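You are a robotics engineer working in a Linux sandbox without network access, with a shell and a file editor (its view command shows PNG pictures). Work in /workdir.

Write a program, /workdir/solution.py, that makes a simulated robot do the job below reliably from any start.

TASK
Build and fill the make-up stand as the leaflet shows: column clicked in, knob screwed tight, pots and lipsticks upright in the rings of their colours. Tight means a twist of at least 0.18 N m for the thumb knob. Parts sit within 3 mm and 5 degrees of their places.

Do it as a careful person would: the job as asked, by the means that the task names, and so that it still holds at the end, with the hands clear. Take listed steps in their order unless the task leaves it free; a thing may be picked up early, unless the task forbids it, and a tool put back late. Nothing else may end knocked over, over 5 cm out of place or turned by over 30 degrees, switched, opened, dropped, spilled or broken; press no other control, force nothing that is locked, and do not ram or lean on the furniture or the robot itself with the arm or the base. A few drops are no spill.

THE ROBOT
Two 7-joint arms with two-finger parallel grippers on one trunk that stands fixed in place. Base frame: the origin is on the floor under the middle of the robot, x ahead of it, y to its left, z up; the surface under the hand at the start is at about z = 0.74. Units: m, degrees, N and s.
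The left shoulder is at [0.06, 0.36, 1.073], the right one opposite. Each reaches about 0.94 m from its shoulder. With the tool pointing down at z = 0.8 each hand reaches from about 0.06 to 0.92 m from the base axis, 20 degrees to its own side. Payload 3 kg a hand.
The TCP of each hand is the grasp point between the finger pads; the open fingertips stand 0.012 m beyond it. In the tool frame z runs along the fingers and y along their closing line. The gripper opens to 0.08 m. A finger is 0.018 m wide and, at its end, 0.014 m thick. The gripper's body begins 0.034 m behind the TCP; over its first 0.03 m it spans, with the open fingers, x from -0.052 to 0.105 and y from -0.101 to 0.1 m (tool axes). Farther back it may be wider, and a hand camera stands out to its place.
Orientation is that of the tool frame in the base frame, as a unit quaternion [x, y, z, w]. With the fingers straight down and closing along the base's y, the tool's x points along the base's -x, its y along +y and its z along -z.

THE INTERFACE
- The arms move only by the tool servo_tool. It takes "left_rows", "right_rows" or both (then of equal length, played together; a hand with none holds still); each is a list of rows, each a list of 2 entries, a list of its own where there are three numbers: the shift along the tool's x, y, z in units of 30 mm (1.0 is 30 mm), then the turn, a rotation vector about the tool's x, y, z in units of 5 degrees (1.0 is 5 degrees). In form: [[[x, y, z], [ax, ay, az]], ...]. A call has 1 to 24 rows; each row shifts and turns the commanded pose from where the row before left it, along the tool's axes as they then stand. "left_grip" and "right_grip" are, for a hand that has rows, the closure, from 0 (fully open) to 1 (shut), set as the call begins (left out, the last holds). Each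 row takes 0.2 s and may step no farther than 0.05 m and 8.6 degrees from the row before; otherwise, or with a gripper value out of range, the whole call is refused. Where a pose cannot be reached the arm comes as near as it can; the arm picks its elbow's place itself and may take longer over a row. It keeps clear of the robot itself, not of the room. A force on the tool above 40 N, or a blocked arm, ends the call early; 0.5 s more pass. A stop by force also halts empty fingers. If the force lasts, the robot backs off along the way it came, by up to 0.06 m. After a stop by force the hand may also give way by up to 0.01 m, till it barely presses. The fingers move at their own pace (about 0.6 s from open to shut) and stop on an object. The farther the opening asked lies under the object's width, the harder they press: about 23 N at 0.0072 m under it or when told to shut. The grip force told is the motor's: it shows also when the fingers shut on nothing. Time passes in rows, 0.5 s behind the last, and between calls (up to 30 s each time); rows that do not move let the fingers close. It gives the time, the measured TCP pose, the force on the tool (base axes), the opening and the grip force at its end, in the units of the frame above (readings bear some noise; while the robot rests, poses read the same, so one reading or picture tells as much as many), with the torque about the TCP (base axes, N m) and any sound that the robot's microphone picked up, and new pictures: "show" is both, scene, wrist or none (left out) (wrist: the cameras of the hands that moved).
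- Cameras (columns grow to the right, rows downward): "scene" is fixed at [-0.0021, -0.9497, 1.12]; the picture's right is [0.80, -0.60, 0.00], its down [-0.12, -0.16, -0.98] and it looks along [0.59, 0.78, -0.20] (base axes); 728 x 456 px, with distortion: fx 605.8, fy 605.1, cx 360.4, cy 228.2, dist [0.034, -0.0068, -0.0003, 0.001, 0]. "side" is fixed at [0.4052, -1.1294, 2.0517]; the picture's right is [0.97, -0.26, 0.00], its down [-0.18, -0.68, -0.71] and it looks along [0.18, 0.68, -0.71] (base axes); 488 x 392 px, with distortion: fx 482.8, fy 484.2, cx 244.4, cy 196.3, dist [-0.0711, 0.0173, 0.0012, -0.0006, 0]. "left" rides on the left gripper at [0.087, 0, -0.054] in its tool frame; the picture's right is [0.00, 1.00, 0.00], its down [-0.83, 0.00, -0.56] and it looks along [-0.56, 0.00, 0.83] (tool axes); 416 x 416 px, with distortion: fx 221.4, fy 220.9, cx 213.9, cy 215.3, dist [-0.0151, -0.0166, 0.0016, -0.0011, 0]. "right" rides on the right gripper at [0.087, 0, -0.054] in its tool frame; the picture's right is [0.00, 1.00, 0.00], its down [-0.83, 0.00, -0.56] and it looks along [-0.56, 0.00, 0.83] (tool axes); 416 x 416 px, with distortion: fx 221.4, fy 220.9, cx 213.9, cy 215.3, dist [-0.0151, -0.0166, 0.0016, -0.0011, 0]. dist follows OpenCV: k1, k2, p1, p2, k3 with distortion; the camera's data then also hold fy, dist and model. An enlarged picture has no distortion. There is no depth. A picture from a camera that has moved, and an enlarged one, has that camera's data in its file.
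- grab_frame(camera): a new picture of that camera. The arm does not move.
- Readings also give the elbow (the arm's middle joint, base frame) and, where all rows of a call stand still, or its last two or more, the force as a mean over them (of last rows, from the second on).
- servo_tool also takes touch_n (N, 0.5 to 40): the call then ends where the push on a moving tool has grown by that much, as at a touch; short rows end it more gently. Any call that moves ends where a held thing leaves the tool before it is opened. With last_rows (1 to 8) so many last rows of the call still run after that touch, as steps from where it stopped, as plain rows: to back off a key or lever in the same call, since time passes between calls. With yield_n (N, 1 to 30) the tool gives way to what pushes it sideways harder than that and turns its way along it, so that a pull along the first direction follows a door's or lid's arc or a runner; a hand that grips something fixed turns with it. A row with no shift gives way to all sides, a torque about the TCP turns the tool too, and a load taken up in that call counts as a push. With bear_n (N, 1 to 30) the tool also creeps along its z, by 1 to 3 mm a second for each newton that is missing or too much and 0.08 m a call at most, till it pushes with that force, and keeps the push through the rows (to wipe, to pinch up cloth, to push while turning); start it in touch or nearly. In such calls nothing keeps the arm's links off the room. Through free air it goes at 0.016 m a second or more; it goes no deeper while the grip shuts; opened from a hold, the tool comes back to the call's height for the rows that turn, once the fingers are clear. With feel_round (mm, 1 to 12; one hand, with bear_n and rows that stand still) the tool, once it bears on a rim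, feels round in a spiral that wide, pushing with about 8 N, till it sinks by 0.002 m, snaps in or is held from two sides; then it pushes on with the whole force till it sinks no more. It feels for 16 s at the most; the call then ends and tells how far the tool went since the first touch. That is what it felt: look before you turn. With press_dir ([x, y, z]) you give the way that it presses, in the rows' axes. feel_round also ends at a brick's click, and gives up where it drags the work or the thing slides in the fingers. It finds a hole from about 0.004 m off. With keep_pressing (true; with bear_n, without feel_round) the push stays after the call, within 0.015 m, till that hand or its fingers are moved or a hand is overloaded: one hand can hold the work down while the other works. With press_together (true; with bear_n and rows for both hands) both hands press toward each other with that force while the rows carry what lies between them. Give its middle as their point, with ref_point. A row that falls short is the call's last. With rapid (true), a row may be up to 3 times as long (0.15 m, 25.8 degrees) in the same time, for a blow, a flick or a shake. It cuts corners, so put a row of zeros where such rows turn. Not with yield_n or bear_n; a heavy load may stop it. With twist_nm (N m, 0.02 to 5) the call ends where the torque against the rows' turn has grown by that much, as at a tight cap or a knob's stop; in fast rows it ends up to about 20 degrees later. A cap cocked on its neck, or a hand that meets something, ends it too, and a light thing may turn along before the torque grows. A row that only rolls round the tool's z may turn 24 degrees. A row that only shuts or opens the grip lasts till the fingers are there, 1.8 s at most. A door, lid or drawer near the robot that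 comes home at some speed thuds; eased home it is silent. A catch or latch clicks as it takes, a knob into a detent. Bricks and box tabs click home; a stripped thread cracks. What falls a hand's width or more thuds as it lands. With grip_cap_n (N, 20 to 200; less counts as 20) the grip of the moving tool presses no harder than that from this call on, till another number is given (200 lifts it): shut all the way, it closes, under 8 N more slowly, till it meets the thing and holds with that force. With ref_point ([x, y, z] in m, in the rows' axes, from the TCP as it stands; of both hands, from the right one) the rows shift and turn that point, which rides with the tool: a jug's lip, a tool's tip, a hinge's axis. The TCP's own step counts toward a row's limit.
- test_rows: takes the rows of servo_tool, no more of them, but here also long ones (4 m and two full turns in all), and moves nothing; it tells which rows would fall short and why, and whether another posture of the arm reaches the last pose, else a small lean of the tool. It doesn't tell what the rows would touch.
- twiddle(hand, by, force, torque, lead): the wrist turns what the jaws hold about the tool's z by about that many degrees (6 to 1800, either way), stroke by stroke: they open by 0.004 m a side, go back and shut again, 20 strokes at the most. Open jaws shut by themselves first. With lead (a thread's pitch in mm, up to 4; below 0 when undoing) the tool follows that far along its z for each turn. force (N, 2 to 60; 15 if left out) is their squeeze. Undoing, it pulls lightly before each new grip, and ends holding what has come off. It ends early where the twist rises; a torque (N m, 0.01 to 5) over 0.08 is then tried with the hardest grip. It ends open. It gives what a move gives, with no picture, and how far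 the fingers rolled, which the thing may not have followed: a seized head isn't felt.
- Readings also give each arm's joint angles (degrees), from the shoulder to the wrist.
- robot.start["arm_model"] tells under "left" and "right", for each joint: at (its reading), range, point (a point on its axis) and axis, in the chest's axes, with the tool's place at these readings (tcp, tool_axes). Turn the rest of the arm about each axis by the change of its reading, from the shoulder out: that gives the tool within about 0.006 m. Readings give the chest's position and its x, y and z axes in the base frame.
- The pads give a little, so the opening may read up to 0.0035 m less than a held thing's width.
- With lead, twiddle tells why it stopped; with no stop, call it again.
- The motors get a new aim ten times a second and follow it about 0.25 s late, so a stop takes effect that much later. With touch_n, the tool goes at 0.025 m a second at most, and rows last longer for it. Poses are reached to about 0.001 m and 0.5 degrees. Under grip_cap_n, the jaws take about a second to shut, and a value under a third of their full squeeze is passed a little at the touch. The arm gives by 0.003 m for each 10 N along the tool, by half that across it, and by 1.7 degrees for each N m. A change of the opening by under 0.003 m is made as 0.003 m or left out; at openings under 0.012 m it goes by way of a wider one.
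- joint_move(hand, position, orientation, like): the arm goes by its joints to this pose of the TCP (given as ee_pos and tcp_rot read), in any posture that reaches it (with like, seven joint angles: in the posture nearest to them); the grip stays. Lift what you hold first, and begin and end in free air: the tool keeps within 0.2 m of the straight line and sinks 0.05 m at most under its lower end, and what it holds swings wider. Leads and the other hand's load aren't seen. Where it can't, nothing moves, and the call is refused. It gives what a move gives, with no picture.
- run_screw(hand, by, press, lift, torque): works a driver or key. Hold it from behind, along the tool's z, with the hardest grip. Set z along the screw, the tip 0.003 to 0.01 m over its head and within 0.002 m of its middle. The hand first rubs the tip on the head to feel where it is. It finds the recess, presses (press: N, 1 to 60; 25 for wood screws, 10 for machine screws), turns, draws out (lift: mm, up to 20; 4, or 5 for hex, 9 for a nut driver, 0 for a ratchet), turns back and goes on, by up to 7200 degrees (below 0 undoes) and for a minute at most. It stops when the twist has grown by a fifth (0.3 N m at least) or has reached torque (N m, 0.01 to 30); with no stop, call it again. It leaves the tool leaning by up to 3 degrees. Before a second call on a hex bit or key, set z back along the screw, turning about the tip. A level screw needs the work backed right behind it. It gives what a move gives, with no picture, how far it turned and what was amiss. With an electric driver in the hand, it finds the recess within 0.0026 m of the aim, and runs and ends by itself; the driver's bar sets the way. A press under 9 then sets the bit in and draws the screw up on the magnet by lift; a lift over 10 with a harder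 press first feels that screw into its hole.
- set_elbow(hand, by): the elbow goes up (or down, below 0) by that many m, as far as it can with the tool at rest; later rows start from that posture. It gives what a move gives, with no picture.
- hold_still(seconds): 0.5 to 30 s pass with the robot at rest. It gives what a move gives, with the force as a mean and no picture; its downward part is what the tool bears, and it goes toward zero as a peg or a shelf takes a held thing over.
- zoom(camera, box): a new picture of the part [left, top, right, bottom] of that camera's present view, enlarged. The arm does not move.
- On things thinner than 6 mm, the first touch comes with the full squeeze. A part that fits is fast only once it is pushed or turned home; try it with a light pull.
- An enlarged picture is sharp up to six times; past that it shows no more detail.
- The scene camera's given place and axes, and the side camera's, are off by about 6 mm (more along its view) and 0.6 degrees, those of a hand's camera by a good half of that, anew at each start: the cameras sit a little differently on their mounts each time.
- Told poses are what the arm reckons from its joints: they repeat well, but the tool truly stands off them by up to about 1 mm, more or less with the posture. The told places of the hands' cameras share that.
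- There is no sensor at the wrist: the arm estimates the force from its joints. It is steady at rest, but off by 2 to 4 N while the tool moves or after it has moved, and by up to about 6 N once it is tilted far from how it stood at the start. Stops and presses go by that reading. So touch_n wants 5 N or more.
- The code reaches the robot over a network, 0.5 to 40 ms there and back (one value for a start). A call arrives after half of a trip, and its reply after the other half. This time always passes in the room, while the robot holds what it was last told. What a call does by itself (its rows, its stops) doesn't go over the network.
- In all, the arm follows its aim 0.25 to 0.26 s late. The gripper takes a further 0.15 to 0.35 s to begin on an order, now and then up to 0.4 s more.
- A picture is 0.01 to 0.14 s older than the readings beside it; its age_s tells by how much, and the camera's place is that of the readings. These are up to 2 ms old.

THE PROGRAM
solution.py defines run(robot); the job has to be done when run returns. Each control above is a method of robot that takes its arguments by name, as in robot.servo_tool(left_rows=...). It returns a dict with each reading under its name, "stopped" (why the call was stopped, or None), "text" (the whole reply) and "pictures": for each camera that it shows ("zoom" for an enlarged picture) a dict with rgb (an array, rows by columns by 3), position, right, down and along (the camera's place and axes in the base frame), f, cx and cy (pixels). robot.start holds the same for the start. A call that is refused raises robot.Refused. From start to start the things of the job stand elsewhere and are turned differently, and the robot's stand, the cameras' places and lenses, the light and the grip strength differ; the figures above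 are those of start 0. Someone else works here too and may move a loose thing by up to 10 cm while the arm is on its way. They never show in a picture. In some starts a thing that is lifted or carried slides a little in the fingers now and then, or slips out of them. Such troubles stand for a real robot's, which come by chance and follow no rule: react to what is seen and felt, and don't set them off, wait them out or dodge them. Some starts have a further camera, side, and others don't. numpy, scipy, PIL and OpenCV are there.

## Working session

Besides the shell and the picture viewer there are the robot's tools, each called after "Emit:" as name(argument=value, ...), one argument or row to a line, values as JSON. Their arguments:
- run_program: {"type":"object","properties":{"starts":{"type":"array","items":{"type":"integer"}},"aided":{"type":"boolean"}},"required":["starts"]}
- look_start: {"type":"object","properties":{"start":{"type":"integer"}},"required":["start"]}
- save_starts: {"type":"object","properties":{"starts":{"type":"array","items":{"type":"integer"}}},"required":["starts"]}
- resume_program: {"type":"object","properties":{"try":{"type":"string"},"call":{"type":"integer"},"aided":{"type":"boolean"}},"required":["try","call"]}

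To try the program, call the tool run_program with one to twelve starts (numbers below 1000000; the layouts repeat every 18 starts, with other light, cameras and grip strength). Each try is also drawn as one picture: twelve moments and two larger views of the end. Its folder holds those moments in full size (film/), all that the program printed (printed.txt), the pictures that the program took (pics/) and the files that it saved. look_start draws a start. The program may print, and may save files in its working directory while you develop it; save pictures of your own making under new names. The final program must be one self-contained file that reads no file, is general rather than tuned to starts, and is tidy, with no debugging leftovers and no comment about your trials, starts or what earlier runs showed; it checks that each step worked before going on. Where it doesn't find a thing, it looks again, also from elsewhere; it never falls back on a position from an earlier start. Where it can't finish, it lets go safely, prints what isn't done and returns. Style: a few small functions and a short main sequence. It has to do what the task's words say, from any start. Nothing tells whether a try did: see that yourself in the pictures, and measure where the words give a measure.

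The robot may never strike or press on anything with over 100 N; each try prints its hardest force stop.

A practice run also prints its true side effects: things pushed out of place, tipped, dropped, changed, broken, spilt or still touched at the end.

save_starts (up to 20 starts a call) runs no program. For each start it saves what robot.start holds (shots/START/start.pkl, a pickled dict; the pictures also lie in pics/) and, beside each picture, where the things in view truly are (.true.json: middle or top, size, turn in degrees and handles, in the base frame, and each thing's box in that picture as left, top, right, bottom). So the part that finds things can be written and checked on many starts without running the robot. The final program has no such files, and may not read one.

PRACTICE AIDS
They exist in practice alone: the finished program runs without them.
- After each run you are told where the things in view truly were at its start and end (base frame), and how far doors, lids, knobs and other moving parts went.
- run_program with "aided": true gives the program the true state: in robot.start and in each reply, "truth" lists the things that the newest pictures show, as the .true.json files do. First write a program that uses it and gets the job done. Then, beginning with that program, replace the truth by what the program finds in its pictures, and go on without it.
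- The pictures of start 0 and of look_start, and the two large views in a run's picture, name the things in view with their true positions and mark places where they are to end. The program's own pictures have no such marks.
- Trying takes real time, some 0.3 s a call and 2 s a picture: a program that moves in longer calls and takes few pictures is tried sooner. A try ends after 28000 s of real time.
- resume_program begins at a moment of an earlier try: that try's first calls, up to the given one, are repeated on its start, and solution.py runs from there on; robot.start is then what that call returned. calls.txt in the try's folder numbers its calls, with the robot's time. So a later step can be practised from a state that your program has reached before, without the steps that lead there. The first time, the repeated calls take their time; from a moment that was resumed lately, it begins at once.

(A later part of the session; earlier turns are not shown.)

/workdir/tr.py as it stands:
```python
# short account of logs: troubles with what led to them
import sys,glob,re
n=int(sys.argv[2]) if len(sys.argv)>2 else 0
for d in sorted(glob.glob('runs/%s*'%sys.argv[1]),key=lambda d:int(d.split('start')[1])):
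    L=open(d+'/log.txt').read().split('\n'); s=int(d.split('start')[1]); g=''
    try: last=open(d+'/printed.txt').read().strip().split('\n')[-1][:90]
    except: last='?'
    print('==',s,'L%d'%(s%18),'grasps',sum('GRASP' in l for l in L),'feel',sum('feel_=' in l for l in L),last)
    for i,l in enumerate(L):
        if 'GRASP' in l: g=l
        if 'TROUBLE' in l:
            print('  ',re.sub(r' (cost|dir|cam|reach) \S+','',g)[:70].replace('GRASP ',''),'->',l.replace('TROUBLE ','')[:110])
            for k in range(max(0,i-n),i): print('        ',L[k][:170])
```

Emit:
run_program(
  starts=[144,145,146,148,149,151,152,155,158,161],
)

```text
start 144: the program ran to its end; ended at 2182 s after 1170 calls; force stops 0; side effects: none; picture: runs/023_start144/film.png
truly, at the start (base frame, m): stand base middle [0.762, 0.107, 0.759], turned -173.0 degrees; pink balm pot middle [0.772, -0.184, 0.765], turned -20.0 degrees; green balm pot middle [0.861, -0.065, 0.758], turned 52.0 degrees; pink balm pot middle [0.928, -0.285, 0.758], turned -140.0 degrees; green balm pot middle [0.759, -0.305, 0.765], turned 122.0 degrees; bamboo divider middle [0.681, 0.5, 0.782], turned 5.0 degrees; bamboo divider middle [0.687, 0.442, 0.782], turned 5.0 degrees; bamboo divider middle [0.692, 0.384, 0.782], turned 5.0 degrees; bamboo divider middle [0.698, 0.326, 0.782], turned 5.0 degrees; upper deck middle [0.82, 0.474, 0.762], turned -85.0 degrees; red-cased lipstick middle [0.713, -0.176, 0.783], turned -159.0 degrees; purple-cased lipstick middle [0.582, -0.174, 0.776], turned -23.0 degrees; orange-cased lipstick middle [0.772, -0.122, 0.783], turned 71.0 degrees; red-cased lipstick middle [0.585, -0.225, 0.776], turned -112.0 degrees; purple-cased lipstick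 middle [0.574, -0.135, 0.776], turned -162.0 degrees; orange-cased lipstick middle [0.824, -0.237, 0.783], turned -19.0 degrees
truly, at the end (base frame, m): stand base middle [0.673, 0.015, 0.759], turned 161.0 degrees; pink balm pot middle [0.622, -0.011, 0.776], turned -158.0 degrees; green balm pot middle [0.648, 0.066, 0.776], turned -11.0 degrees; pink balm pot middle [0.725, 0.04, 0.776], turned 96.0 degrees; green balm pot middle [0.697, -0.036, 0.776], turned 87.0 degrees; bamboo divider middle [0.689, 0.064, 0.793], turned -109.0 degrees; bamboo divider middle [0.624, 0.032, 0.793], turned -19.0 degrees; bamboo divider middle [0.692, 0.377, 0.782], turned 7.0 degrees; bamboo divider middle [0.689, 0.32, 0.782], turned 7.0 degrees; upper deck middle [0.818, 0.471, 0.762], turned -83.0 degrees; red-cased lipstick middle [0.713, -0.176, 0.783], turned -159.0 degrees; purple-cased lipstick middle [0.582, -0.174, 0.776], turned -23.0 degrees; orange-cased lipstick middle [0.772, -0.122, 0.783], turned 71.0 degrees; red-cased lipstick middle [0.585, -0.225, 0.776], turned -112.0 degrees; purple-cased lipstick middle [0.574, -0.135, 0.776], turned -162.0 degrees; orange-cased lipstick middle [0.824, -0.237, 0.783], turned -19.0 degrees
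Looking again: the stand is not where it was.
Looking again: the left hand did not get there.
Looking again: the left hand did not get there.
Looking again: the left hand did not get there.
Looking again: the left hand did not get there.
Looking again: the left hand did not get there.
Looking again: the left hand did not get there.
Looking again: the left hand did not get there.
Looking again: the left hand did not get there.
Looking again: the left hand did not get there.
Looking again: the left hand did not get there.
Looking again: the left hand did not get there.
Looking again: the left hand did not get there.
Looking again: the left hand did not get there.
Looking again: the left hand did not get there.
Looking again: the left hand did not get there.
Looking again: the left hand did not get there.
Looking again: the left hand did not get there.
Looking again: the left hand did not get there.
Looking again: the left hand did not get there.
Not done: divider, divider, deck, knob, red lipstick, purple lipstick, orange lipstick, red lipstick, purple lipstick, orange lipstick.

start 145: the program ran to its end; ended at 1340 s after 659 calls; force stops 0; side effects: none; picture: runs/023_start145/film.png
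truly, at the start (base frame, m): stand base middle [0.783, 0.086, 0.759], turned 155.0 degrees; pink balm pot middle [0.753, -0.145, 0.765], turned 117.0 degrees; green balm pot middle [0.917, -0.125, 0.758], turned 18.0 degrees; pink balm pot middle [0.828, -0.284, 0.765], turned -75.0 degrees; green balm pot middle [0.763, -0.272, 0.765], turned 11.0 degrees; bamboo divider middle [0.63, 0.496, 0.782], turned 7.0 degrees; bamboo divider middle [0.637, 0.439, 0.782], turned 7.0 degrees; bamboo divider middle [0.644, 0.381, 0.782], turned 7.0 degrees; bamboo divider middle [0.65, 0.323, 0.782], turned 7.0 degrees; upper deck middle [0.769, 0.474, 0.762], turned -83.0 degrees; red-cased lipstick middle [0.637, -0.232, 0.783], turned -166.0 degrees; purple-cased lipstick middle [0.67, -0.118, 0.783], turned -170.0 degrees; orange-cased lipstick middle [0.701, -0.277, 0.783], turned -91.0 degrees; red-cased lipstick middle [0.815, -0.15, 0.783], turned -55.0 degrees; purple-cased lipstick middle [0.684, -0.17, 0.783], turned 91.0 degrees; orange-cased lipstick middle [0.575, -0.233, 0.776], turned 175.0 degrees
truly, at the end (base frame, m): stand base middle [0.648, 0.009, 0.759], turned 147.0 degrees; pink balm pot middle [0.704, 0.021, 0.776], turned 9.0 degrees; green balm pot middle [0.659, -0.047, 0.776], turned 135.0 degrees; pink balm pot middle [0.592, -0.003, 0.776], turned -150.0 degrees; green balm pot middle [0.636, 0.064, 0.776], turned 174.0 degrees; bamboo divider middle [0.605, 0.037, 0.793], turned -33.0 degrees; bamboo divider middle [0.69, -0.019, 0.793], turned -33.0 degrees; bamboo divider middle [0.62, -0.034, 0.793], turned 57.0 degrees; bamboo divider middle [0.676, 0.052, 0.793], turned -123.0 degrees; upper deck middle [0.648, 0.009, 0.858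], turned -33.0 degrees; red-cased lipstick middle [0.688, -0.018, 0.886], turned 160.0 degrees; purple-cased lipstick middle [0.691, 0.03, 0.886], turned 157.0 degrees; orange-cased lipstick middle [0.646, -0.041, 0.886], turned -3.0 degrees; red-cased lipstick middle [0.607, 0.036, 0.886], turned -71.0 degrees; purple-cased lipstick middle [0.604, -0.013, 0.886], turned 93.0 degrees; orange-cased lipstick middle [0.65, 0.057, 0.886], turned -81.0 degrees
Looking again: the fingers missed the pink pot.
Looking again: the knob is not where it was.
Looking again: the orange lipstick is not in its seat.
Looking again: the red lipstick is not in its seat.
The stand is built and filled.

start 146: the program ran to its end; ended at 1980 s after 953 calls; force stops 0; side effects: none; picture: runs/023_start146/film.png
truly, at the start (base frame, m): stand base middle [0.77, 0.12, 0.759], turned 125.0 degrees; pink balm pot middle [0.788, -0.122, 0.765], turned -89.0 degrees; green balm pot middle [0.929, -0.202, 0.758], turned 124.0 degrees; pink balm pot middle [0.93, -0.285, 0.758], turned -25.0 degrees; green balm pot middle [0.803, -0.212, 0.765], turned 77.0 degrees; bamboo divider middle [0.698, 0.514, 0.782], turned 2.0 degrees; bamboo divider middle [0.7, 0.456, 0.782], turned 2.0 degrees; bamboo divider middle [0.702, 0.398, 0.782], turned 2.0 degrees; bamboo divider middle [0.704, 0.34, 0.782], turned 2.0 degrees; upper deck middle [0.835, 0.48, 0.762], turned -88.0 degrees; red-cased lipstick middle [0.572, -0.179, 0.776], turned 75.0 degrees; purple-cased lipstick middle [0.582, -0.263, 0.776], turned -112.0 degrees; orange-cased lipstick middle [0.688, -0.175, 0.783], turned -88.0 degrees; red-cased lipstick middle [0.638, -0.256, 0.783], turned 177.0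 degrees; purple-cased lipstick middle [0.671, -0.127, 0.783], turned 7.0 degrees; orange-cased lipstick middle [0.587, -0.136, 0.776], turned 9.0 degrees
truly, at the end (base frame, m): stand base middle [0.645, 0.02, 0.759], turned 141.0 degrees; pink balm pot middle [0.701, 0.027, 0.776], turned -173.0 degrees; green balm pot middle [0.65, -0.037, 0.776], turned 175.0 degrees; pink balm pot middle [0.588, 0.014, 0.776], turned -35.0 degrees; green balm pot middle [0.639, 0.076, 0.776], turned 143.0 degrees; bamboo divider middle [0.685, -0.012, 0.793], turned 140.0 degrees; bamboo divider middle [0.613, -0.019, 0.793], turned 51.0 degrees; bamboo divider middle [0.677, 0.06, 0.793], turned -129.0 degrees; bamboo divider middle [0.605, 0.053, 0.793], turned -39.0 degrees; upper deck middle [0.645, 0.02, 0.858], turned 140.0 degrees; red-cased lipstick middle [0.572, -0.179, 0.776], turned 75.0 degrees; purple-cased lipstick middle [0.582, -0.263, 0.776], turned -112.0 degrees; orange-cased lipstick middle [0.688, -0.175, 0.783], turned -88.0 degrees; red-cased lipstick middle [0.638, -0.256, 0.783], turned 177.0 degrees; purple-cased lipstick middle [0.671, -0.127, 0.783], turned 7.0 degrees; orange-cased lipstick middle [0.587, -0.136, 0.776], turned 9.0 degrees
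Looking again: the column has shifted in the fingers.
Looking again: the column is not where it was.
Looking again: the column sits badly in the hand.
Looking again: the column sits badly in the hand.
Looking again: the column sits badly in the hand.
Looking again: the column sits badly in the hand.
Looking again: the column sits badly in the hand.
Looking again: the column sits badly in the hand.
Looking again: the column sits badly in the hand.
Looking again: the knob does not get tight.
Looking again: the knob is not to be seen.
Looking again: the knob is not to be seen.
Looking again: the knob is not to be seen.
Looking again: the knob is not to be seen.
Looking again: the knob is not to be seen.
Looking again: the knob is not to be seen.
Looking again: the knob is not to be seen.
Looking again: the knob is not to be seen.
Looking again: the knob is not to be seen.
Looking again: the knob is not to be seen.
Not done: knob, red lipstick, purple lipstick, orange lipstick, red lipstick, purple lipstick, orange lipstick.

start 148: the program ran to its end; ended at 1254 s after 624 calls; force stops 0; side effects: none; picture: runs/023_start148/film.png
truly, at the start (base frame, m): stand base middle [0.756, 0.163, 0.759], turned -1.0 degrees; pink balm pot middle [0.78, -0.085, 0.765], turned -120.0 degrees; green balm pot middle [0.926, -0.219, 0.758], turned 152.0 degrees; pink balm pot middle [0.832, -0.235, 0.765], turned -74.0 degrees; green balm pot middle [0.805, -0.158, 0.765], turned 139.0 degrees; bamboo divider middle [0.652, 0.546, 0.782], turned 0.0 degrees; bamboo divider middle [0.653, 0.488, 0.782], turned 0.0 degrees; bamboo divider middle [0.653, 0.43, 0.782], turned 0.0 degrees; bamboo divider middle [0.653, 0.372, 0.782], turned 0.0 degrees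; upper deck middle [0.788, 0.508, 0.762], turned -90.0 degrees; red-cased lipstick middle [0.763, -0.249, 0.783], turned -98.0 degrees; purple-cased lipstick middle [0.671, -0.098, 0.783], turned -145.0 degrees; orange-cased lipstick middle [0.573, -0.232, 0.776], turned 41.0 degrees; red-cased lipstick middle [0.621, -0.22, 0.783], turned -93.0 degrees; purple-cased lipstick middle [0.572, -0.114, 0.776], turned 40.0 degrees; orange-cased lipstick middle [0.716, -0.208, 0.783], turned -149.0 degrees
truly, at the end (base frame, m): stand base middle [0.648, 0.063, 0.759], turned -34.0 degrees; pink balm pot middle [0.592, 0.053, 0.776], turned -19.0 degrees; green balm pot middle [1.021, -0.211, 0.758], turned 154.0 degrees; pink balm pot middle [0.703, 0.074, 0.776], turned -130.0 degrees; green balm pot middle [0.638, 0.118, 0.776], turned 119.0 degrees; bamboo divider middle [0.644, 0.554, 0.782], turned -2.0 degrees; bamboo divider middle [0.642, 0.496, 0.782], turned -3.0 degrees; bamboo divider middle [0.64, 0.436, 0.782], turned -3.0 degrees; bamboo divider middle [0.638, 0.378, 0.782], turned -3.0 degrees; upper deck middle [0.778, 0.509, 0.762], turned -92.0 degrees; red-cased lipstick middle [0.763, -0.249, 0.783], turned -98.0 degrees; purple-cased lipstick middle [0.671, -0.098, 0.783], turned -145.0 degrees; orange-cased lipstick middle [0.573, -0.232, 0.776], turned 41.0 degrees; red-cased lipstick middle [0.621, -0.22, 0.783], turned -93.0 degrees; purple-cased lipstick middle [0.572, -0.114, 0.776], turned 40.0 degrees; orange-cased lipstick middle [0.716, -0.208, 0.783], turned -149.0 degrees
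Looking again: the fingers missed the green pot.
Looking again: the green pot is out of reach.
Looking again: the green pot is out of reach.
Looking again: the green pot is out of reach.
Looking again: the green pot is out of reach.
Looking again: the green pot is out of reach.
Looking again: the green pot is out of reach.
Looking again: the green pot is out of reach.
Looking again: the green pot is out of reach.
Looking again: the green pot is out of reach.
Looking again: the green pot is out of reach.
Looking again: the green pot is out of reach.
Looking again: the green pot is out of reach.
Looking again: the green pot is out of reach.
Looking again: the green pot is out of reach.
Looking again: the green pot is out of reach.
Looking again: the green pot is out of reach.
Looking again: the green pot is out of reach.
Looking again: the green pot is out of reach.
Looking again: the green pot is out of reach.
Not done: green pot, divider, divider, divider, divider, deck, knob, red lipstick, purple lipstick, orange lipstick, red lipstick, purple lipstick, orange lipstick.

start 149: the program ran to its end; ended at 927 s after 473 calls; force stops 0; side effects: none; picture: runs/023_start149/film.png
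truly, at the start (base frame, m): stand base middle [0.71, 0.037, 0.759], turned -48.0 degrees; pink balm pot middle [0.816, -0.195, 0.765], turned -20.0 degrees; green balm pot middle [0.904, -0.259, 0.758], turned -1.0 degrees; pink balm pot middle [0.819, -0.342, 0.765], turned -146.0 degrees; green balm pot middle [0.578, -0.249, 0.758], turned 153.0 degrees; bamboo divider middle [0.662, 0.437, 0.782], turned 0.0 degrees; bamboo divider middle [0.662, 0.379, 0.782], turned 0.0 degrees; bamboo divider middle [0.662, 0.321, 0.782], turned 0.0 degrees; bamboo divider middle [0.662, 0.263, 0.782], turned 0.0 degrees; upper deck middle [0.798, 0.398, 0.762], turned -90.0 degrees; red-cased lipstick middle [0.645, -0.227, 0.783], turned -41.0 degrees; purple-cased lipstick middle [0.66, -0.297, 0.783], turned 10.0 degrees; orange-cased lipstick middle [0.815, -0.286, 0.783], turned -27.0 degrees; red-cased lipstick middle [0.765, -0.264, 0.783], turned 145.0 degrees; purple-cased lipstick middle [0.627, -0.365, 0.783], turned 139.0 degrees; orange-cased lipstick middle [0.76, -0.306, 0.783], turned 69.0 degrees
truly, at the end (base frame, m): stand base middle [0.651, -0.003, 0.759], turned -35.0 degrees; pink balm pot middle [0.595, -0.012, 0.776], turned 111.0 degrees; green balm pot middle [0.641, 0.054, 0.776], turned -35.0 degrees; pink balm pot middle [0.707, 0.007, 0.776], turned -32.0 degrees; green balm pot middle [0.661, -0.058, 0.776], turned 118.0 degrees; bamboo divider middle [0.693, -0.032, 0.793], turned -35.0 degrees; bamboo divider middle [0.68, 0.039, 0.793], turned -125.0 degrees; bamboo divider middle [0.608, 0.027, 0.793], turned -35.0 degrees; bamboo divider middle [0.622, -0.045, 0.793], turned 55.0 degrees; upper deck middle [0.651, -0.003,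 0.858], turned -35.0 degrees; red-cased lipstick middle [0.611, 0.026, 0.886], turned -76.0 degrees; purple-cased lipstick middle [0.695, 0.017, 0.886], turned 51.0 degrees; orange-cased lipstick middle [0.655, 0.045, 0.886], turned -33.0 degrees; red-cased lipstick middle [0.691, -0.031, 0.886], turned 4.0 degrees; purple-cased lipstick middle [0.607, -0.024, 0.886], turned 180.0 degrees; orange-cased lipstick middle [0.646, -0.053, 0.886], turned 154.0 degrees
The stand is built and filled.

start 151: the program ran to its end; ended at 1654 s after 861 calls; force stops 0; side effects: none; picture: runs/023_start151/film.png
truly, at the start (base frame, m): stand base middle [0.77, 0.045, 0.759], turned -90.0 degrees; pink balm pot middle [0.641, -0.297, 0.765], turned 162.0 degrees; green balm pot middle [0.871, -0.095, 0.758], turned -20.0 degrees; pink balm pot middle [0.804, -0.355, 0.765], turned 33.0 degrees; green balm pot middle [0.793, -0.198, 0.765], turned 173.0 degrees; bamboo divider middle [0.689, 0.47, 0.782], turned 9.0 degrees; bamboo divider middle [0.699, 0.413, 0.782], turned 9.0 degrees; bamboo divider middle [0.708, 0.356, 0.782], turned 9.0 degrees; bamboo divider middle [0.718, 0.298, 0.782], turned 9.0 degrees; upper deck middle [0.83, 0.454, 0.762], turned -81.0 degrees; red-cased lipstick middle [0.747, -0.334, 0.783], turned 57.0 degrees; purple-cased lipstick middle [0.573, -0.223, 0.776], turned 152.0 degrees; orange-cased lipstick middle [0.637, -0.217, 0.783], turned 153.0 degrees; red-cased lipstick middle [0.632, -0.166, 0.783], turned -147.0 degrees; purple-cased lipstick middle [0.571, -0.289, 0.776], turned 126.0 degrees; orange-cased lipstick middle [0.696, -0.301, 0.783], turned 134.0 degrees
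truly, at the end (base frame, m): stand base middle [0.646, 0.0, 0.759], turned -123.0 degrees; pink balm pot middle [0.635, 0.055, 0.776], turned 159.0 degrees; green balm pot middle [0.59, -0.012, 0.776], turned -38.0 degrees; pink balm pot middle [0.659, -0.056, 0.776], turned -30.0 degrees; green balm pot middle [0.702, 0.011, 0.776], turned -145.0 degrees; bamboo divider middle [0.618, -0.043, 0.793], turned 57.0 degrees; bamboo divider middle [0.674, 0.042, 0.793], turned -122.0 degrees; bamboo divider middle [0.689, -0.028, 0.793], turned -33.0 degrees; bamboo divider middle [0.603, 0.027, 0.793], turned -33.0 degrees; upper deck middle [0.647, 0.0, 0.858], turned -123.0 degrees; red-cased lipstick middle [0.747, -0.334, 0.783], turned 57.0 degrees; purple-cased lipstick middle [0.573, -0.223, 0.776], turned 152.0 degrees; orange-cased lipstick middle [0.637, -0.217, 0.783], turned 153.0 degrees; red-cased lipstick middle [0.632, -0.166, 0.783], turned -147.0 degrees; purple-cased lipstick middle [0.571, -0.289, 0.776], turned 126.0 degrees; orange-cased lipstick middle [0.696, -0.301, 0.783], turned 134.0 degrees
Looking again: the divider has slipped out of the fingers.
Looking again: the deck is not where it was.
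Looking again: the knob does not get tight.
Looking again: the knob is not to be seen.
Looking again: the knob is not to be seen.
Looking again: the knob is not to be seen.
Looking again: the knob is not to be seen.
Looking again: the knob is not to be seen.
Looking again: the knob is not to be seen.
Looking again: the knob is not to be seen.
Looking again: the knob is not to be seen.
Looking again: the knob is not to be seen.
Looking again: the knob is not to be seen.
Looking again: the knob is not to be seen.
Looking again: the knob is not to be seen.
Looking again: the knob is not to be seen.
Looking again: the knob is not to be seen.
Looking again: the knob is not to be seen.
Looking again: the knob is not to be seen.
Looking again: the knob is not to be seen.
Not done: knob, red lipstick, purple lipstick, orange lipstick, red lipstick, purple lipstick, orange lipstick.

start 152: the program ran to its end; ended at 1762 s after 948 calls; force stops 0; side effects: none; picture: runs/023_start152/film.png
truly, at the start (base frame, m): stand base middle [0.715, 0.004, 0.759], turned 174.0 degrees; pink balm pot middle [0.755, -0.203, 0.765], turned -162.0 degrees; green balm pot middle [0.929, -0.207, 0.758], turned -24.0 degrees; pink balm pot middle [0.916, -0.353, 0.758], turned 0.0 degrees; green balm pot middle [0.811, -0.275, 0.765], turned 109.0 degrees; bamboo divider middle [0.637, 0.451, 0.782], turned 7.0 degrees; bamboo divider middle [0.643, 0.393, 0.782], turned 7.0 degrees; bamboo divider middle [0.65, 0.335, 0.782], turned 7.0 degrees; bamboo divider middle [0.657, 0.278, 0.782], turned 7.0 degrees; upper deck middle [0.776, 0.428, 0.762], turned -83.0 degrees; red-cased lipstick middle [0.766, -0.347, 0.783], turned -14.0 degrees; purple-cased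 lipstick middle [0.681, -0.176, 0.783], turned -118.0 degrees; orange-cased lipstick middle [0.674, -0.26, 0.783], turned 45.0 degrees; red-cased lipstick middle [0.626, -0.308, 0.783], turned -151.0 degrees; purple-cased lipstick middle [0.625, -0.269, 0.783], turned -152.0 degrees; orange-cased lipstick middle [0.58, -0.258, 0.776], turned 27.0 degrees
truly, at the end (base frame, m): stand base middle [0.682, 0.0, 0.759], turned 167.0 degrees; pink balm pot middle [0.634, -0.031, 0.776], turned -145.0 degrees; green balm pot middle [0.713, -0.048, 0.776], turned 83.0 degrees; pink balm pot middle [0.731, 0.031, 0.776], turned -104.0 degrees; green balm pot middle [0.652, 0.049, 0.776], turned -99.0 degrees; bamboo divider middle [0.647, 0.239, 0.756], turned -37.0 degrees; bamboo divider middle [0.693, 0.05, 0.793], turned -103.0 degrees; bamboo divider middle [0.649, 0.199, 0.751], turned -3.0 degrees; bamboo divider middle [0.631, 0.012, 0.793], turned -13.0 degrees; upper deck middle [0.776, 0.428, 0.762], turned -83.0 degrees; red-cased lipstick middle [0.766, -0.347, 0.783], turned -14.0 degrees; purple-cased lipstick middle [0.681, -0.176, 0.783], turned -118.0 degrees; orange-cased lipstick middle [0.674, -0.26, 0.783], turned 45.0 degrees; red-cased lipstick middle [0.626, -0.308, 0.783], turned -151.0 degrees; purple-cased lipstick middle [0.625, -0.269, 0.783], turned -152.0 degrees; orange-cased lipstick middle [0.58, -0.258, 0.776], turned 27.0 degrees
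Looking again: the stand is not where it was.
Looking again: the left hand did not get there.
Looking again: the left hand did not get there.
Looking again: the left hand did not get there.
Looking again: the fingers missed the divider.
Looking again: the fingers missed the divider.
Looking again: the divider is not where it was.
Looking again: the divider is not where it was.
Looking again: the fingers missed the divider.
Looking again: the divider is not where it was.
Looking again: the divider is not where it was.
Looking again: the fingers missed the divider.
Looking again: the divider is not where it was.
Looking again: the divider is not where it was.
Looking again: the divider is not where it was.
Looking again: the divider is not where it was.
Looking again: something is in the way to the divider.
Looking again: the divider is not where it was.
Looking again: the divider is not where it was.
Looking again: the fingers missed the divider.
Not done: divider, divider, divider, deck, knob, red lipstick, purple lipstick, orange lipstick, red lipstick, purple lipstick, orange lipstick.

start 155: the program ran to its end; ended at 1126 s after 547 calls; force stops 0; side effects: none; picture: runs/023_start155/film.png
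truly, at the start (base frame, m): stand base middle [0.688, 0.123, 0.759], turned 100.0 degrees; pink balm pot middle [0.812, -0.09, 0.765], turned -171.0 degrees; green balm pot middle [0.927, -0.166, 0.758], turned 152.0 degrees; pink balm pot middle [0.928, -0.25, 0.758], turned -20.0 degrees; green balm pot middle [0.775, -0.188, 0.765], turned -51.0 degrees; bamboo divider middle [0.711, 0.562, 0.782], turned -1.0 degrees; bamboo divider middle [0.71, 0.504, 0.782], turned -1.0 degrees; bamboo divider middle [0.71, 0.446, 0.782], turned -1.0 degrees; bamboo divider middle [0.709, 0.388, 0.782], turned -1.0 degrees; upper deck middle [0.847, 0.521, 0.762], turned -91.0 degrees; red-cased lipstick middle [0.652, -0.254, 0.783], turned 113.0 degrees; purple-cased lipstick middle [0.579, -0.083, 0.776], turned 88.0 degrees; orange-cased lipstick middle [0.762, -0.078, 0.783], turned 112.0 degrees; red-cased lipstick middle [0.62, -0.206, 0.783], turned 100.0 degrees; purple-cased lipstick middle [0.715, -0.131, 0.783], turned -120.0 degrees; orange-cased lipstick middle [0.589, -0.25, 0.776], turned -61.0 degrees
truly, at the end (base frame, m): stand base middle [0.64, 0.063, 0.759], turned 61.0 degrees; pink balm pot middle [0.656, 0.008, 0.776], turned -96.0 degrees; green balm pot middle [0.696, 0.078, 0.776], turned -58.0 degrees; pink balm pot middle [0.624, 0.117, 0.776], turned -80.0 degrees; green balm pot middle [0.585, 0.047, 0.776], turned 24.0 degrees; bamboo divider middle [0.596, 0.087, 0.793], turned -29.0 degrees; bamboo divider middle [0.686, 0.037, 0.793], turned 151.0 degrees; bamboo divider middle [0.615, 0.017, 0.793], turned 61.0 degrees; bamboo divider middle [0.665, 0.107, 0.793], turned -119.0 degrees; upper deck middle [0.64, 0.062, 0.858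], turned 61.0 degrees; red-cased lipstick middle [0.664, 0.105, 0.886], turned -171.0 degrees; purple-cased lipstick middle [0.615, 0.105, 0.886], turned 13.0 degrees; orange-cased lipstick middle [0.591, 0.061, 0.886], turned -161.0 degrees; red-cased lipstick middle [0.616, 0.019, 0.886], turned 102.0 degrees; purple-cased lipstick middle [0.665, 0.02, 0.886], turned -149.0 degrees; orange-cased lipstick middle [0.69, 0.063, 0.886], turned -180.0 degrees
Looking again: the orange lipstick is not in its seat.
The stand is built and filled.

start 158: the program ran to its end; ended at 1907 s after 1032 calls; force stops 0; side effects: none; picture: runs/023_start158/film.png
truly, at the start (base frame, m): stand base middle [0.703, 0.208, 0.759], turned 79.0 degrees; pink balm pot middle [0.738, -0.029, 0.765], turned -94.0 degrees; green balm pot middle [0.886, 0.065, 0.758], turned -62.0 degrees; pink balm pot middle [0.761, -0.168, 0.765], turned 130.0 degrees; green balm pot middle [0.81, -0.093, 0.765], turned 102.0 degrees; bamboo divider middle [0.693, 0.623, 0.782], turned -6.0 degrees; bamboo divider middle [0.687, 0.565, 0.782], turned -6.0 degrees; bamboo divider middle [0.682, 0.507, 0.782], turned -6.0 degrees; bamboo divider middle [0.676, 0.45, 0.782], turned -6.0 degrees; upper deck middle [0.825, 0.571, 0.762], turned -96.0 degrees; red-cased lipstick middle [0.923, -0.21, 0.776], turned 12.0 degrees; purple-cased lipstick middle [0.64, -0.206, 0.783], turned 168.0 degrees; orange-cased lipstick middle [0.724, -0.089, 0.783], turned 25.0 degrees; red-cased lipstick middle [0.585, -0.03, 0.776], turned -56.0 degrees; purple-cased lipstick middle [0.581, -0.174, 0.776], turned -21.0 degrees; orange-cased lipstick middle [0.679, -0.061, 0.783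], turned 59.0 degrees
truly, at the end (base frame, m): stand base middle [0.638, 0.12, 0.759], turned 56.0 degrees; pink balm pot middle [0.627, 0.176, 0.776], turned -84.0 degrees; green balm pot middle [0.693, 0.131, 0.776], turned 159.0 degrees; pink balm pot middle [0.648, 0.065, 0.776], turned 28.0 degrees; green balm pot middle [0.582, 0.109, 0.776], turned 68.0 degrees; bamboo divider middle [0.681, 0.092, 0.793], turned -34.0 degrees; bamboo divider middle [0.594, 0.149, 0.793], turned -33.0 degrees; bamboo divider middle [0.665, 0.163, 0.793], turned -124.0 degrees; bamboo divider middle [0.609, 0.077, 0.793], turned 57.0 degrees; upper deck middle [0.814, 0.516, 0.78], turned -99.0 degrees; red-cased lipstick middle [0.923, -0.21, 0.776], turned 12.0 degrees; purple-cased lipstick middle [0.64, -0.206, 0.783], turned 168.0 degrees; orange-cased lipstick middle [0.724, -0.089, 0.783], turned 24.0 degrees; red-cased lipstick middle [0.585, -0.03, 0.776], turned -56.0 degrees; purple-cased lipstick middle [0.581, -0.174, 0.776], turned -21.0 degrees; orange-cased lipstick middle [0.679, -0.061, 0.783], turned 59.0 degrees
Looking again: the column does not go in.
Looking again: the divider does not go in.
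Looking again: the deck has slipped out of the fingers.
Looking again: the deck is not where it was.
Looking again: the deck is not where it was.
Looking again: the deck is not where it was.
Looking again: the deck is not where it was.
Looking again: the deck is not where it was.
Looking again: the deck is not where it was.
Looking again: the deck is not where it was.
Looking again: the deck is not where it was.
Looking again: the deck is not where it was.
Looking again: the deck is not where it was.
Looking again: the deck is not where it was.
Looking again: the deck is not where it was.
Looking again: the deck is not where it was.
Looking again: the deck is not where it was.
Looking again: the deck is not where it was.
Looking again: the deck is not where it was.
Looking again: the deck is not where it was.
Not done: deck, knob, red lipstick, purple lipstick, orange lipstick, red lipstick, purple lipstick, orange lipstick.

start 161: the program ran to its end; ended at 1238 s after 622 calls; force stops 0; side effects: none; picture: runs/023_start161/film.png
truly, at the start (base frame, m): stand base middle [0.705, 0.072, 0.759], turned -117.0 degrees; pink balm pot middle [0.78, -0.135, 0.765], turned -120.0 degrees; green balm pot middle [0.896, -0.061, 0.758], turned -56.0 degrees; pink balm pot middle [0.896, -0.305, 0.758], turned 125.0 degrees; green balm pot middle [0.824, -0.202, 0.765], turned 91.0 degrees; bamboo divider middle [0.683, 0.518, 0.782], turned 5.0 degrees; bamboo divider middle [0.688, 0.46, 0.782], turned 5.0 degrees; bamboo divider middle [0.693, 0.402, 0.782], turned 5.0 degrees; bamboo divider middle [0.698, 0.344, 0.782], turned 5.0 degrees; upper deck middle [0.822, 0.49, 0.762], turned -85.0 degrees; red-cased lipstick middle [0.773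, -0.2, 0.783], turned 156.0 degrees; purple-cased lipstick middle [0.801, -0.31, 0.783], turned 148.0 degrees; orange-cased lipstick middle [0.626, -0.278, 0.783], turned -175.0 degrees; red-cased lipstick middle [0.58, -0.297, 0.776], turned -121.0 degrees; purple-cased lipstick middle [0.635, -0.181, 0.783], turned -125.0 degrees; orange-cased lipstick middle [0.571, -0.152, 0.776], turned 41.0 degrees
truly, at the end (base frame, m): stand base middle [0.649, 0.02, 0.759], turned -122.0 degrees; pink balm pot middle [0.636, 0.075, 0.776], turned -107.0 degrees; green balm pot middle [0.93, -0.114, 0.758], turned -57.0 degrees; pink balm pot middle [0.663, -0.035, 0.776], turned -86.0 degrees; green balm pot middle [0.704, 0.034, 0.776], turned 45.0 degrees; bamboo divider middle [0.683, 0.518, 0.782], turned 5.0 degrees; bamboo divider middle [0.688, 0.46, 0.782], turned 5.0 degrees; bamboo divider middle [0.693, 0.402, 0.782], turned 5.0 degrees; bamboo divider middle [0.698, 0.344, 0.782], turned 5.0 degrees; upper deck middle [0.822, 0.49, 0.762], turned -85.0 degrees; red-cased lipstick middle [0.773, -0.2, 0.783], turned 156.0 degrees; purple-cased lipstick middle [0.801, -0.31, 0.783], turned 148.0 degrees; orange-cased lipstick middle [0.626, -0.278, 0.783], turned -175.0 degrees; red-cased lipstick middle [0.58, -0.297, 0.776], turned -121.0 degrees; purple-cased lipstick middle [0.635, -0.181, 0.783], turned -125.0 degrees; orange-cased lipstick middle [0.571, -0.152, 0.776], turned 41.0 degrees
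Looking again: something is in the way to the green pot.
Looking again: the green pot is out of reach.
Looking again: the green pot is out of reach.
Looking again: the green pot is out of reach.
Looking again: the green pot is out of reach.
Looking again: the green pot is out of reach.
Looking again: the green pot is out of reach.
Looking again: the green pot is out of reach.
Looking again: the green pot is out of reach.
Looking again: the green pot is out of reach.
Looking again: the green pot is out of reach.
Looking again: the green pot is out of reach.
Looking again: the green pot is out of reach.
Looking again: the green pot is out of reach.
Looking again: the green pot is out of reach.
Looking again: the green pot is out of reach.
Looking again: the green pot is out of reach.
Looking again: the green pot is out of reach.
Looking again: the green pot is out of reach.
Looking again: the green pot is out of reach.
Not done: green pot, divider, divider, divider, divider, deck, knob, red lipstick, purple lipstick, orange lipstick, red lipstick, purple lipstick, orange lipstick.
```

```bash
cd /workdir; python3 tr.py 023 | awk '{k=$0; sub(/\[[0-9]+\]/,"",k); gsub(/\[[0-9]+\]/,"",k); if(k!=p) print; p=k}' | cut -c1-190
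```

```text
== 144 L0 grasps 29 feel 0 Not done: divider, divider, deck, knob, red lipstick, purple lipstick, orange lipstick, re
   [23] base left tilt 0 at (717.3 190.6 781.8) -> [36] the stand is not where it was elbow y 0.388
   [298] divider left tilt 15 at (696.9 325.6 803.0) -> [310] the left hand did not get there elbow y 0.555
   [345] divider left tilt 0 at (691.6 382.4 810.0) -> [356] the left hand did not get there elbow y 0.557
   [391] divider left tilt 15 at (697.6 324.3 810.0) -> [402] the left hand did not get there elbow y 0.605
   [439] divider left tilt 25 at (695.8 323.7 810.0) -> [450] the left hand did not get there elbow y 0.605
   [485] divider left tilt 0 at (697.2 323.9 803.0) -> [496] the left hand did not get there elbow y 0.619
   [532] divider left tilt 25 at (696.9 319.9 803.0) -> [543] the left hand did not get there elbow y 0.619
   [580] divider left tilt 15 at (696.3 319.5 803.0) -> [591] the left hand did not get there elbow y 0.619
   [627] divider left tilt 0 at (696.4 319.5 810.0) -> [638] the left hand did not get there elbow y 0.619
   [674] divider left tilt 15 at (696.8 323.2 810.0) -> [685] the left hand did not get there elbow y 0.619
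   [721] divider left tilt 25 at (697.0 322.2 810.0) -> [733] the left hand did not get there elbow y 0.619
   [767] divider left tilt 25 at (688.7 322.2 803.0) -> [778] the left hand did not get there elbow y 0.619
   [814] divider left tilt 15 at (687.5 321.2 803.1) -> [825] the left hand did not get there elbow y 0.619
   [862] divider left tilt 0 at (686.1 322.5 802.9) -> [873] the left hand did not get there elbow y 0.619
   [908] divider left tilt 0 at (686.8 321.1 810.0) -> [919] the left hand did not get there elbow y 0.619
   [955] divider left tilt 15 at (687.7 320.8 810.1) -> [967] the left hand did not get there elbow y 0.619
   [1003] divider left tilt 25 at (690.3 321.8 810.0) -> [1015] the left hand did not get there elbow y 0.619
   [1050] divider left tilt 0 at (690.4 320.0 803.0) -> [1061] the left hand did not get there elbow y 0.619
   [1098] divider left tilt 25 at (690.4 319.5 803.1) -> [1109] the left hand did not get there elbow y 0.619
   [1146] divider left tilt 15 at (689.9 320.4 803.0) -> [1157] the left hand did not get there elbow y 0.619
== 145 L1 grasps 22 feel 4 The stand is built and filled.
   [155] pink pot right tilt 0 at (826.0 -283.4 776.0) -> [162] the fingers missed the pink pot elbow y 0.406
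   [407] knob left tilt 0 at (748.7 335.7 773.0) -> [410] the knob is not where it was elbow y 0.420
   [532] orange lipstick right tilt 0 at (572.8 -233.7 790.0) -> [557] the orange lipstick is not in its seat elbow y 0.420
   [609] red lipstick right tilt 15 at (812.7 -149.4 797.1) -> [632] the red lipstick is not in its seat elbow y 0.420
== 146 L2 grasps 24 feel 0 Not done: knob, red lipstick, purple lipstick, orange lipstick, red lipstick, purple lipst
   [55] column right tilt 40 at (643.1 220.0 759.3) -> [67] the column has shifted in the fingers elbow y 0.388
   [55] column right tilt 40 at (643.1 220.0 759.3) -> [69] the column has slipped out of the fingers elbow y 0.388
   [101] column left tilt 40 at (571.7 266.6 757.1) -> [106] the column is not where it was elbow y 0.481
   [136] column left tilt 40 at (568.8 267.5 759.3) -> [148] the column sits badly in the hand elbow y 0.481
   [181] column left tilt 40 at (569.0 266.5 757.2) -> [191] the column sits badly in the hand elbow y 0.481
   [222] column left tilt 40 at (567.5 265.9 759.4) -> [232] the column sits badly in the hand elbow y 0.481
   [261] column left tilt 40 at (570.0 267.3 757.1) -> [271] the column sits badly in the hand elbow y 0.481
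   [300] column left tilt 40 at (567.1 267.2 759.4) -> [310] the column sits badly in the hand elbow y 0.481
   [340] column right tilt 40 at (569.7 267.2 757.1) -> [350] the column sits badly in the hand elbow y 0.481
   [380] column left tilt 40 at (568.6 268.1 759.4) -> [390] the column sits badly in the hand elbow y 0.481
   [677] knob left tilt 0 at (798.9 346.5 773.0) -> [720] the knob does not get tight elbow y 0.481
   [677] knob left tilt 0 at (798.9 346.5 773.0) -> [747] the knob is not to be seen elbow y 0.481
== 148 L4 grasps 7 feel 1 Not done: green pot, divider, divider, divider, divider, deck, knob, red lipstick, purple 
   [174] green pot right tilt 30 at (924.6 -220.8 774.4) -> [181] the fingers missed the green pot elbow y 0.439
   [174] green pot right tilt 30 at (924.6 -220.8 774.4) -> [208] the green pot is out of reach elbow y 0.439
   [174] green pot right tilt 30 at (924.6 -220.8 774.4) -> [529] the green pot is out of reach elbow y 0.442
== 149 L5 grasps 18 feel 1 The stand is built and filled.
== 151 L7 grasps 17 feel 0 Not done: knob, red lipstick, purple lipstick, orange lipstick, red lipstick, purple lipst
   [224] divider left tilt 15 at (707.1 355.1 803.0) -> [233] the divider has slipped out of the fingers elbow y 0.404
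   [374] deck left tilt 0 at (829.0 452.4 772.0) -> [379] the deck is not where it was elbow y 0.405
   [426] knob left tilt 0 at (581.2 345.0 766.0) -> [469] the knob does not get tight elbow y 0.405
   [426] knob left tilt 0 at (581.2 345.0 766.0) -> [494] the knob is not to be seen elbow y 0.405
   [426] knob left tilt 0 at (581.2 345.0 766.0) -> [561] the knob is not to be seen elbow y 0.414
   [426] knob left tilt 0 at (581.2 345.0 766.0) -> [608] the knob is not to be seen elbow y 0.423
   [426] knob left tilt 0 at (581.2 345.0 766.0) -> [698] the knob is not to be seen elbow y 0.432
   [426] knob left tilt 0 at (581.2 345.0 766.0) -> [812] the knob is not to be seen elbow y 0.438
== 152 L8 grasps 27 feel 0 Not done: divider, divider, divider, deck, knob, red lipstick, purple lipstick, orange lip
   [23] base left tilt 0 at (691.6 95.2 780.4) -> [36] the stand is not where it was elbow y 0.388
   [235] divider left tilt 15 at (635.2 449.9 803.0) -> [238] the left hand did not get there elbow y 0.556
   [297] divider left tilt 0 at (634.4 450.0 810.0) -> [309] the left hand did not get there elbow y 0.556
   [297] divider left tilt 0 at (634.4 450.0 810.0) -> [312] the left hand did not get there elbow y 0.588
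   [342] divider left tilt 0 at (648.0 334.8 803.0) -> [353] the left hand did not get there elbow y 0.588
   [388] divider right tilt 15 at (731.2 -387.5 803.0) -> [395] the fingers missed the divider elbow y 0.588
   [425] divider left tilt 0 at (540.2 488.7 803.0) -> [432] the fingers missed the divider elbow y 0.588
   [462] divider left tilt 0 at (702.3 500.5 796.0) -> [466] the divider is not where it was elbow y 0.588
   [498] divider left tilt 0 at (625.5 201.7 753.6) -> [502] the divider is not where it was elbow y 0.588
   [533] divider left tilt 0 at (570.4 385.7 803.0) -> [540] the fingers missed the divider elbow y 0.588
   [571] divider left tilt 0 at (701.6 501.5 796.0) -> [575] the divider is not where it was elbow y 0.588
   [607] divider left tilt 25 at (731.6 506.7 810.0) -> [611] the divider is not where it was elbow y 0.588
   [641] divider left tilt 0 at (575.8 354.4 803.0) -> [648] the fingers missed the divider elbow y 0.588
   [641] divider left tilt 0 at (575.8 354.4 803.0) -> [683] the divider is not where it was elbow y 0.588
   [716] divider right tilt 25 at (598.5 219.3 796.0) -> [720] the divider is not where it was elbow y 0.588
   [751] divider left tilt 0 at (628.2 202.1 753.5) -> [755] the divider is not where it was elbow y 0.588
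   [785] divider left tilt 0 at (626.6 201.8 753.5) -> [790] the divider is not where it was elbow y 0.588
   [824] divider left tilt 0 at (625.2 201.4 753.6) -> [831] something is in the way to the divider elbow y 0.588
   [862] divider left tilt 0 at (540.5 563.8 796.0) -> [866] the divider is not where it was elbow y 0.588
   [896] divider left tilt 15 at (623.0 201.8 755.6) -> [900] the divider is not where it was elbow y 0.588
   [932] divider left tilt 15 at (680.3 501.8 803.0) -> [940] the fingers missed the divider elbow y 0.588
== 155 L11 grasps 20 feel 4 The stand is built and filled.
   [467] orange lipstick right tilt 15 at (760.9 -78.9 797.0) -> [494] the orange lipstick is not in its seat elbow y 0.438
== 158 L14 grasps 32 feel 9 Not done: deck, knob, red lipstick, purple lipstick, orange lipstick, red lipstick, purple
   [40] column left tilt 50 at (843.1 436.0 836.8) -> [121] the column does not go in elbow y 0.390
   [294] divider left tilt 15 at (658.5 450.3 803.0) -> [370] the divider does not go in elbow y 0.400
   [523] deck left tilt 10 at (823.7 567.1 772.0) -> [533] the deck has slipped out of the fingers elbow y 0.457
   [558] deck left tilt 0 at (821.9 519.3 772.0) -> [561] the deck is not where it was elbow y 0.457
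   [586] deck left tilt 0 at (818.8 519.2 772.0) -> [589] the deck is not where it was elbow y 0.457
   [614] deck left tilt 10 at (826.1 524.7 772.0) -> [617] the deck is not where it was elbow y 0.457
   [642] deck left tilt 0 at (822.4 520.4 772.0) -> [645] the deck is not where it was elbow y 0.457
   [672] deck left tilt 10 at (819.0 519.5 772.0) -> [675] the deck is not where it was elbow y 0.457
   [702] deck left tilt 10 at (827.3 525.1 772.0) -> [705] the deck is not where it was elbow y 0.457
   [731] deck left tilt 10 at (821.2 518.3 772.0) -> [735] the deck is not where it was elbow y 0.457
   [762] deck left tilt 0 at (819.6 519.9 772.0) -> [766] the deck is not where it was elbow y 0.457
   [791] deck left tilt 10 at (827.6 524.1 772.0) -> [794] the deck is not where it was elbow y 0.457
   [819] deck left tilt 0 at (822.4 520.2 772.0) -> [822] the deck is not where it was elbow y 0.457
   [848] deck left tilt 0 at (818.8 519.1 772.0) -> [851] the deck is not where it was elbow y 0.457
   [877] deck left tilt 10 at (827.6 525.6 772.0) -> [880] the deck is not where it was elbow y 0.457
   [907] deck left tilt 10 at (820.2 518.7 772.0) -> [910] the deck is not where it was elbow y 0.457
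   [935] deck left tilt 10 at (818.5 519.9 772.0) -> [938] the deck is not where it was elbow y 0.457
   [963] deck left tilt 10 at (826.9 524.5 772.0) -> [967] the deck is not where it was elbow y 0.457
   [994] deck left tilt 0 at (821.5 518.8 772.0) -> [997] the deck is not where it was elbow y 0.457
   [1023] deck left tilt 0 at (818.2 519.1 772.0) -> [1026] the deck is not where it was elbow y 0.457
== 161 L17 grasps 7 feel 0 Not done: green pot, divider, divider, divider, divider, deck, knob, red lipstick, purple 
   [168] green pot right tilt 40 at (893.6 -62.7 773.9) -> [174] something is in the way to the green pot elbow y 0.400
   [168] green pot right tilt 40 at (893.6 -62.7 773.9) -> [202] the green pot is out of reach elbow y 0.400
   [168] green pot right tilt 40 at (893.6 -62.7 773.9) -> [225] the green pot is out of reach elbow y 0.428
   [168] green pot right tilt 40 at (893.6 -62.7 773.9) -> [248] the green pot is out of reach elbow y 0.436
   [168] green pot right tilt 40 at (893.6 -62.7 773.9) -> [387] the green pot is out of reach elbow y 0.439
   [168] green pot right tilt 40 at (893.6 -62.7 773.9) -> [526] the green pot is out of reach elbow y 0.441
```

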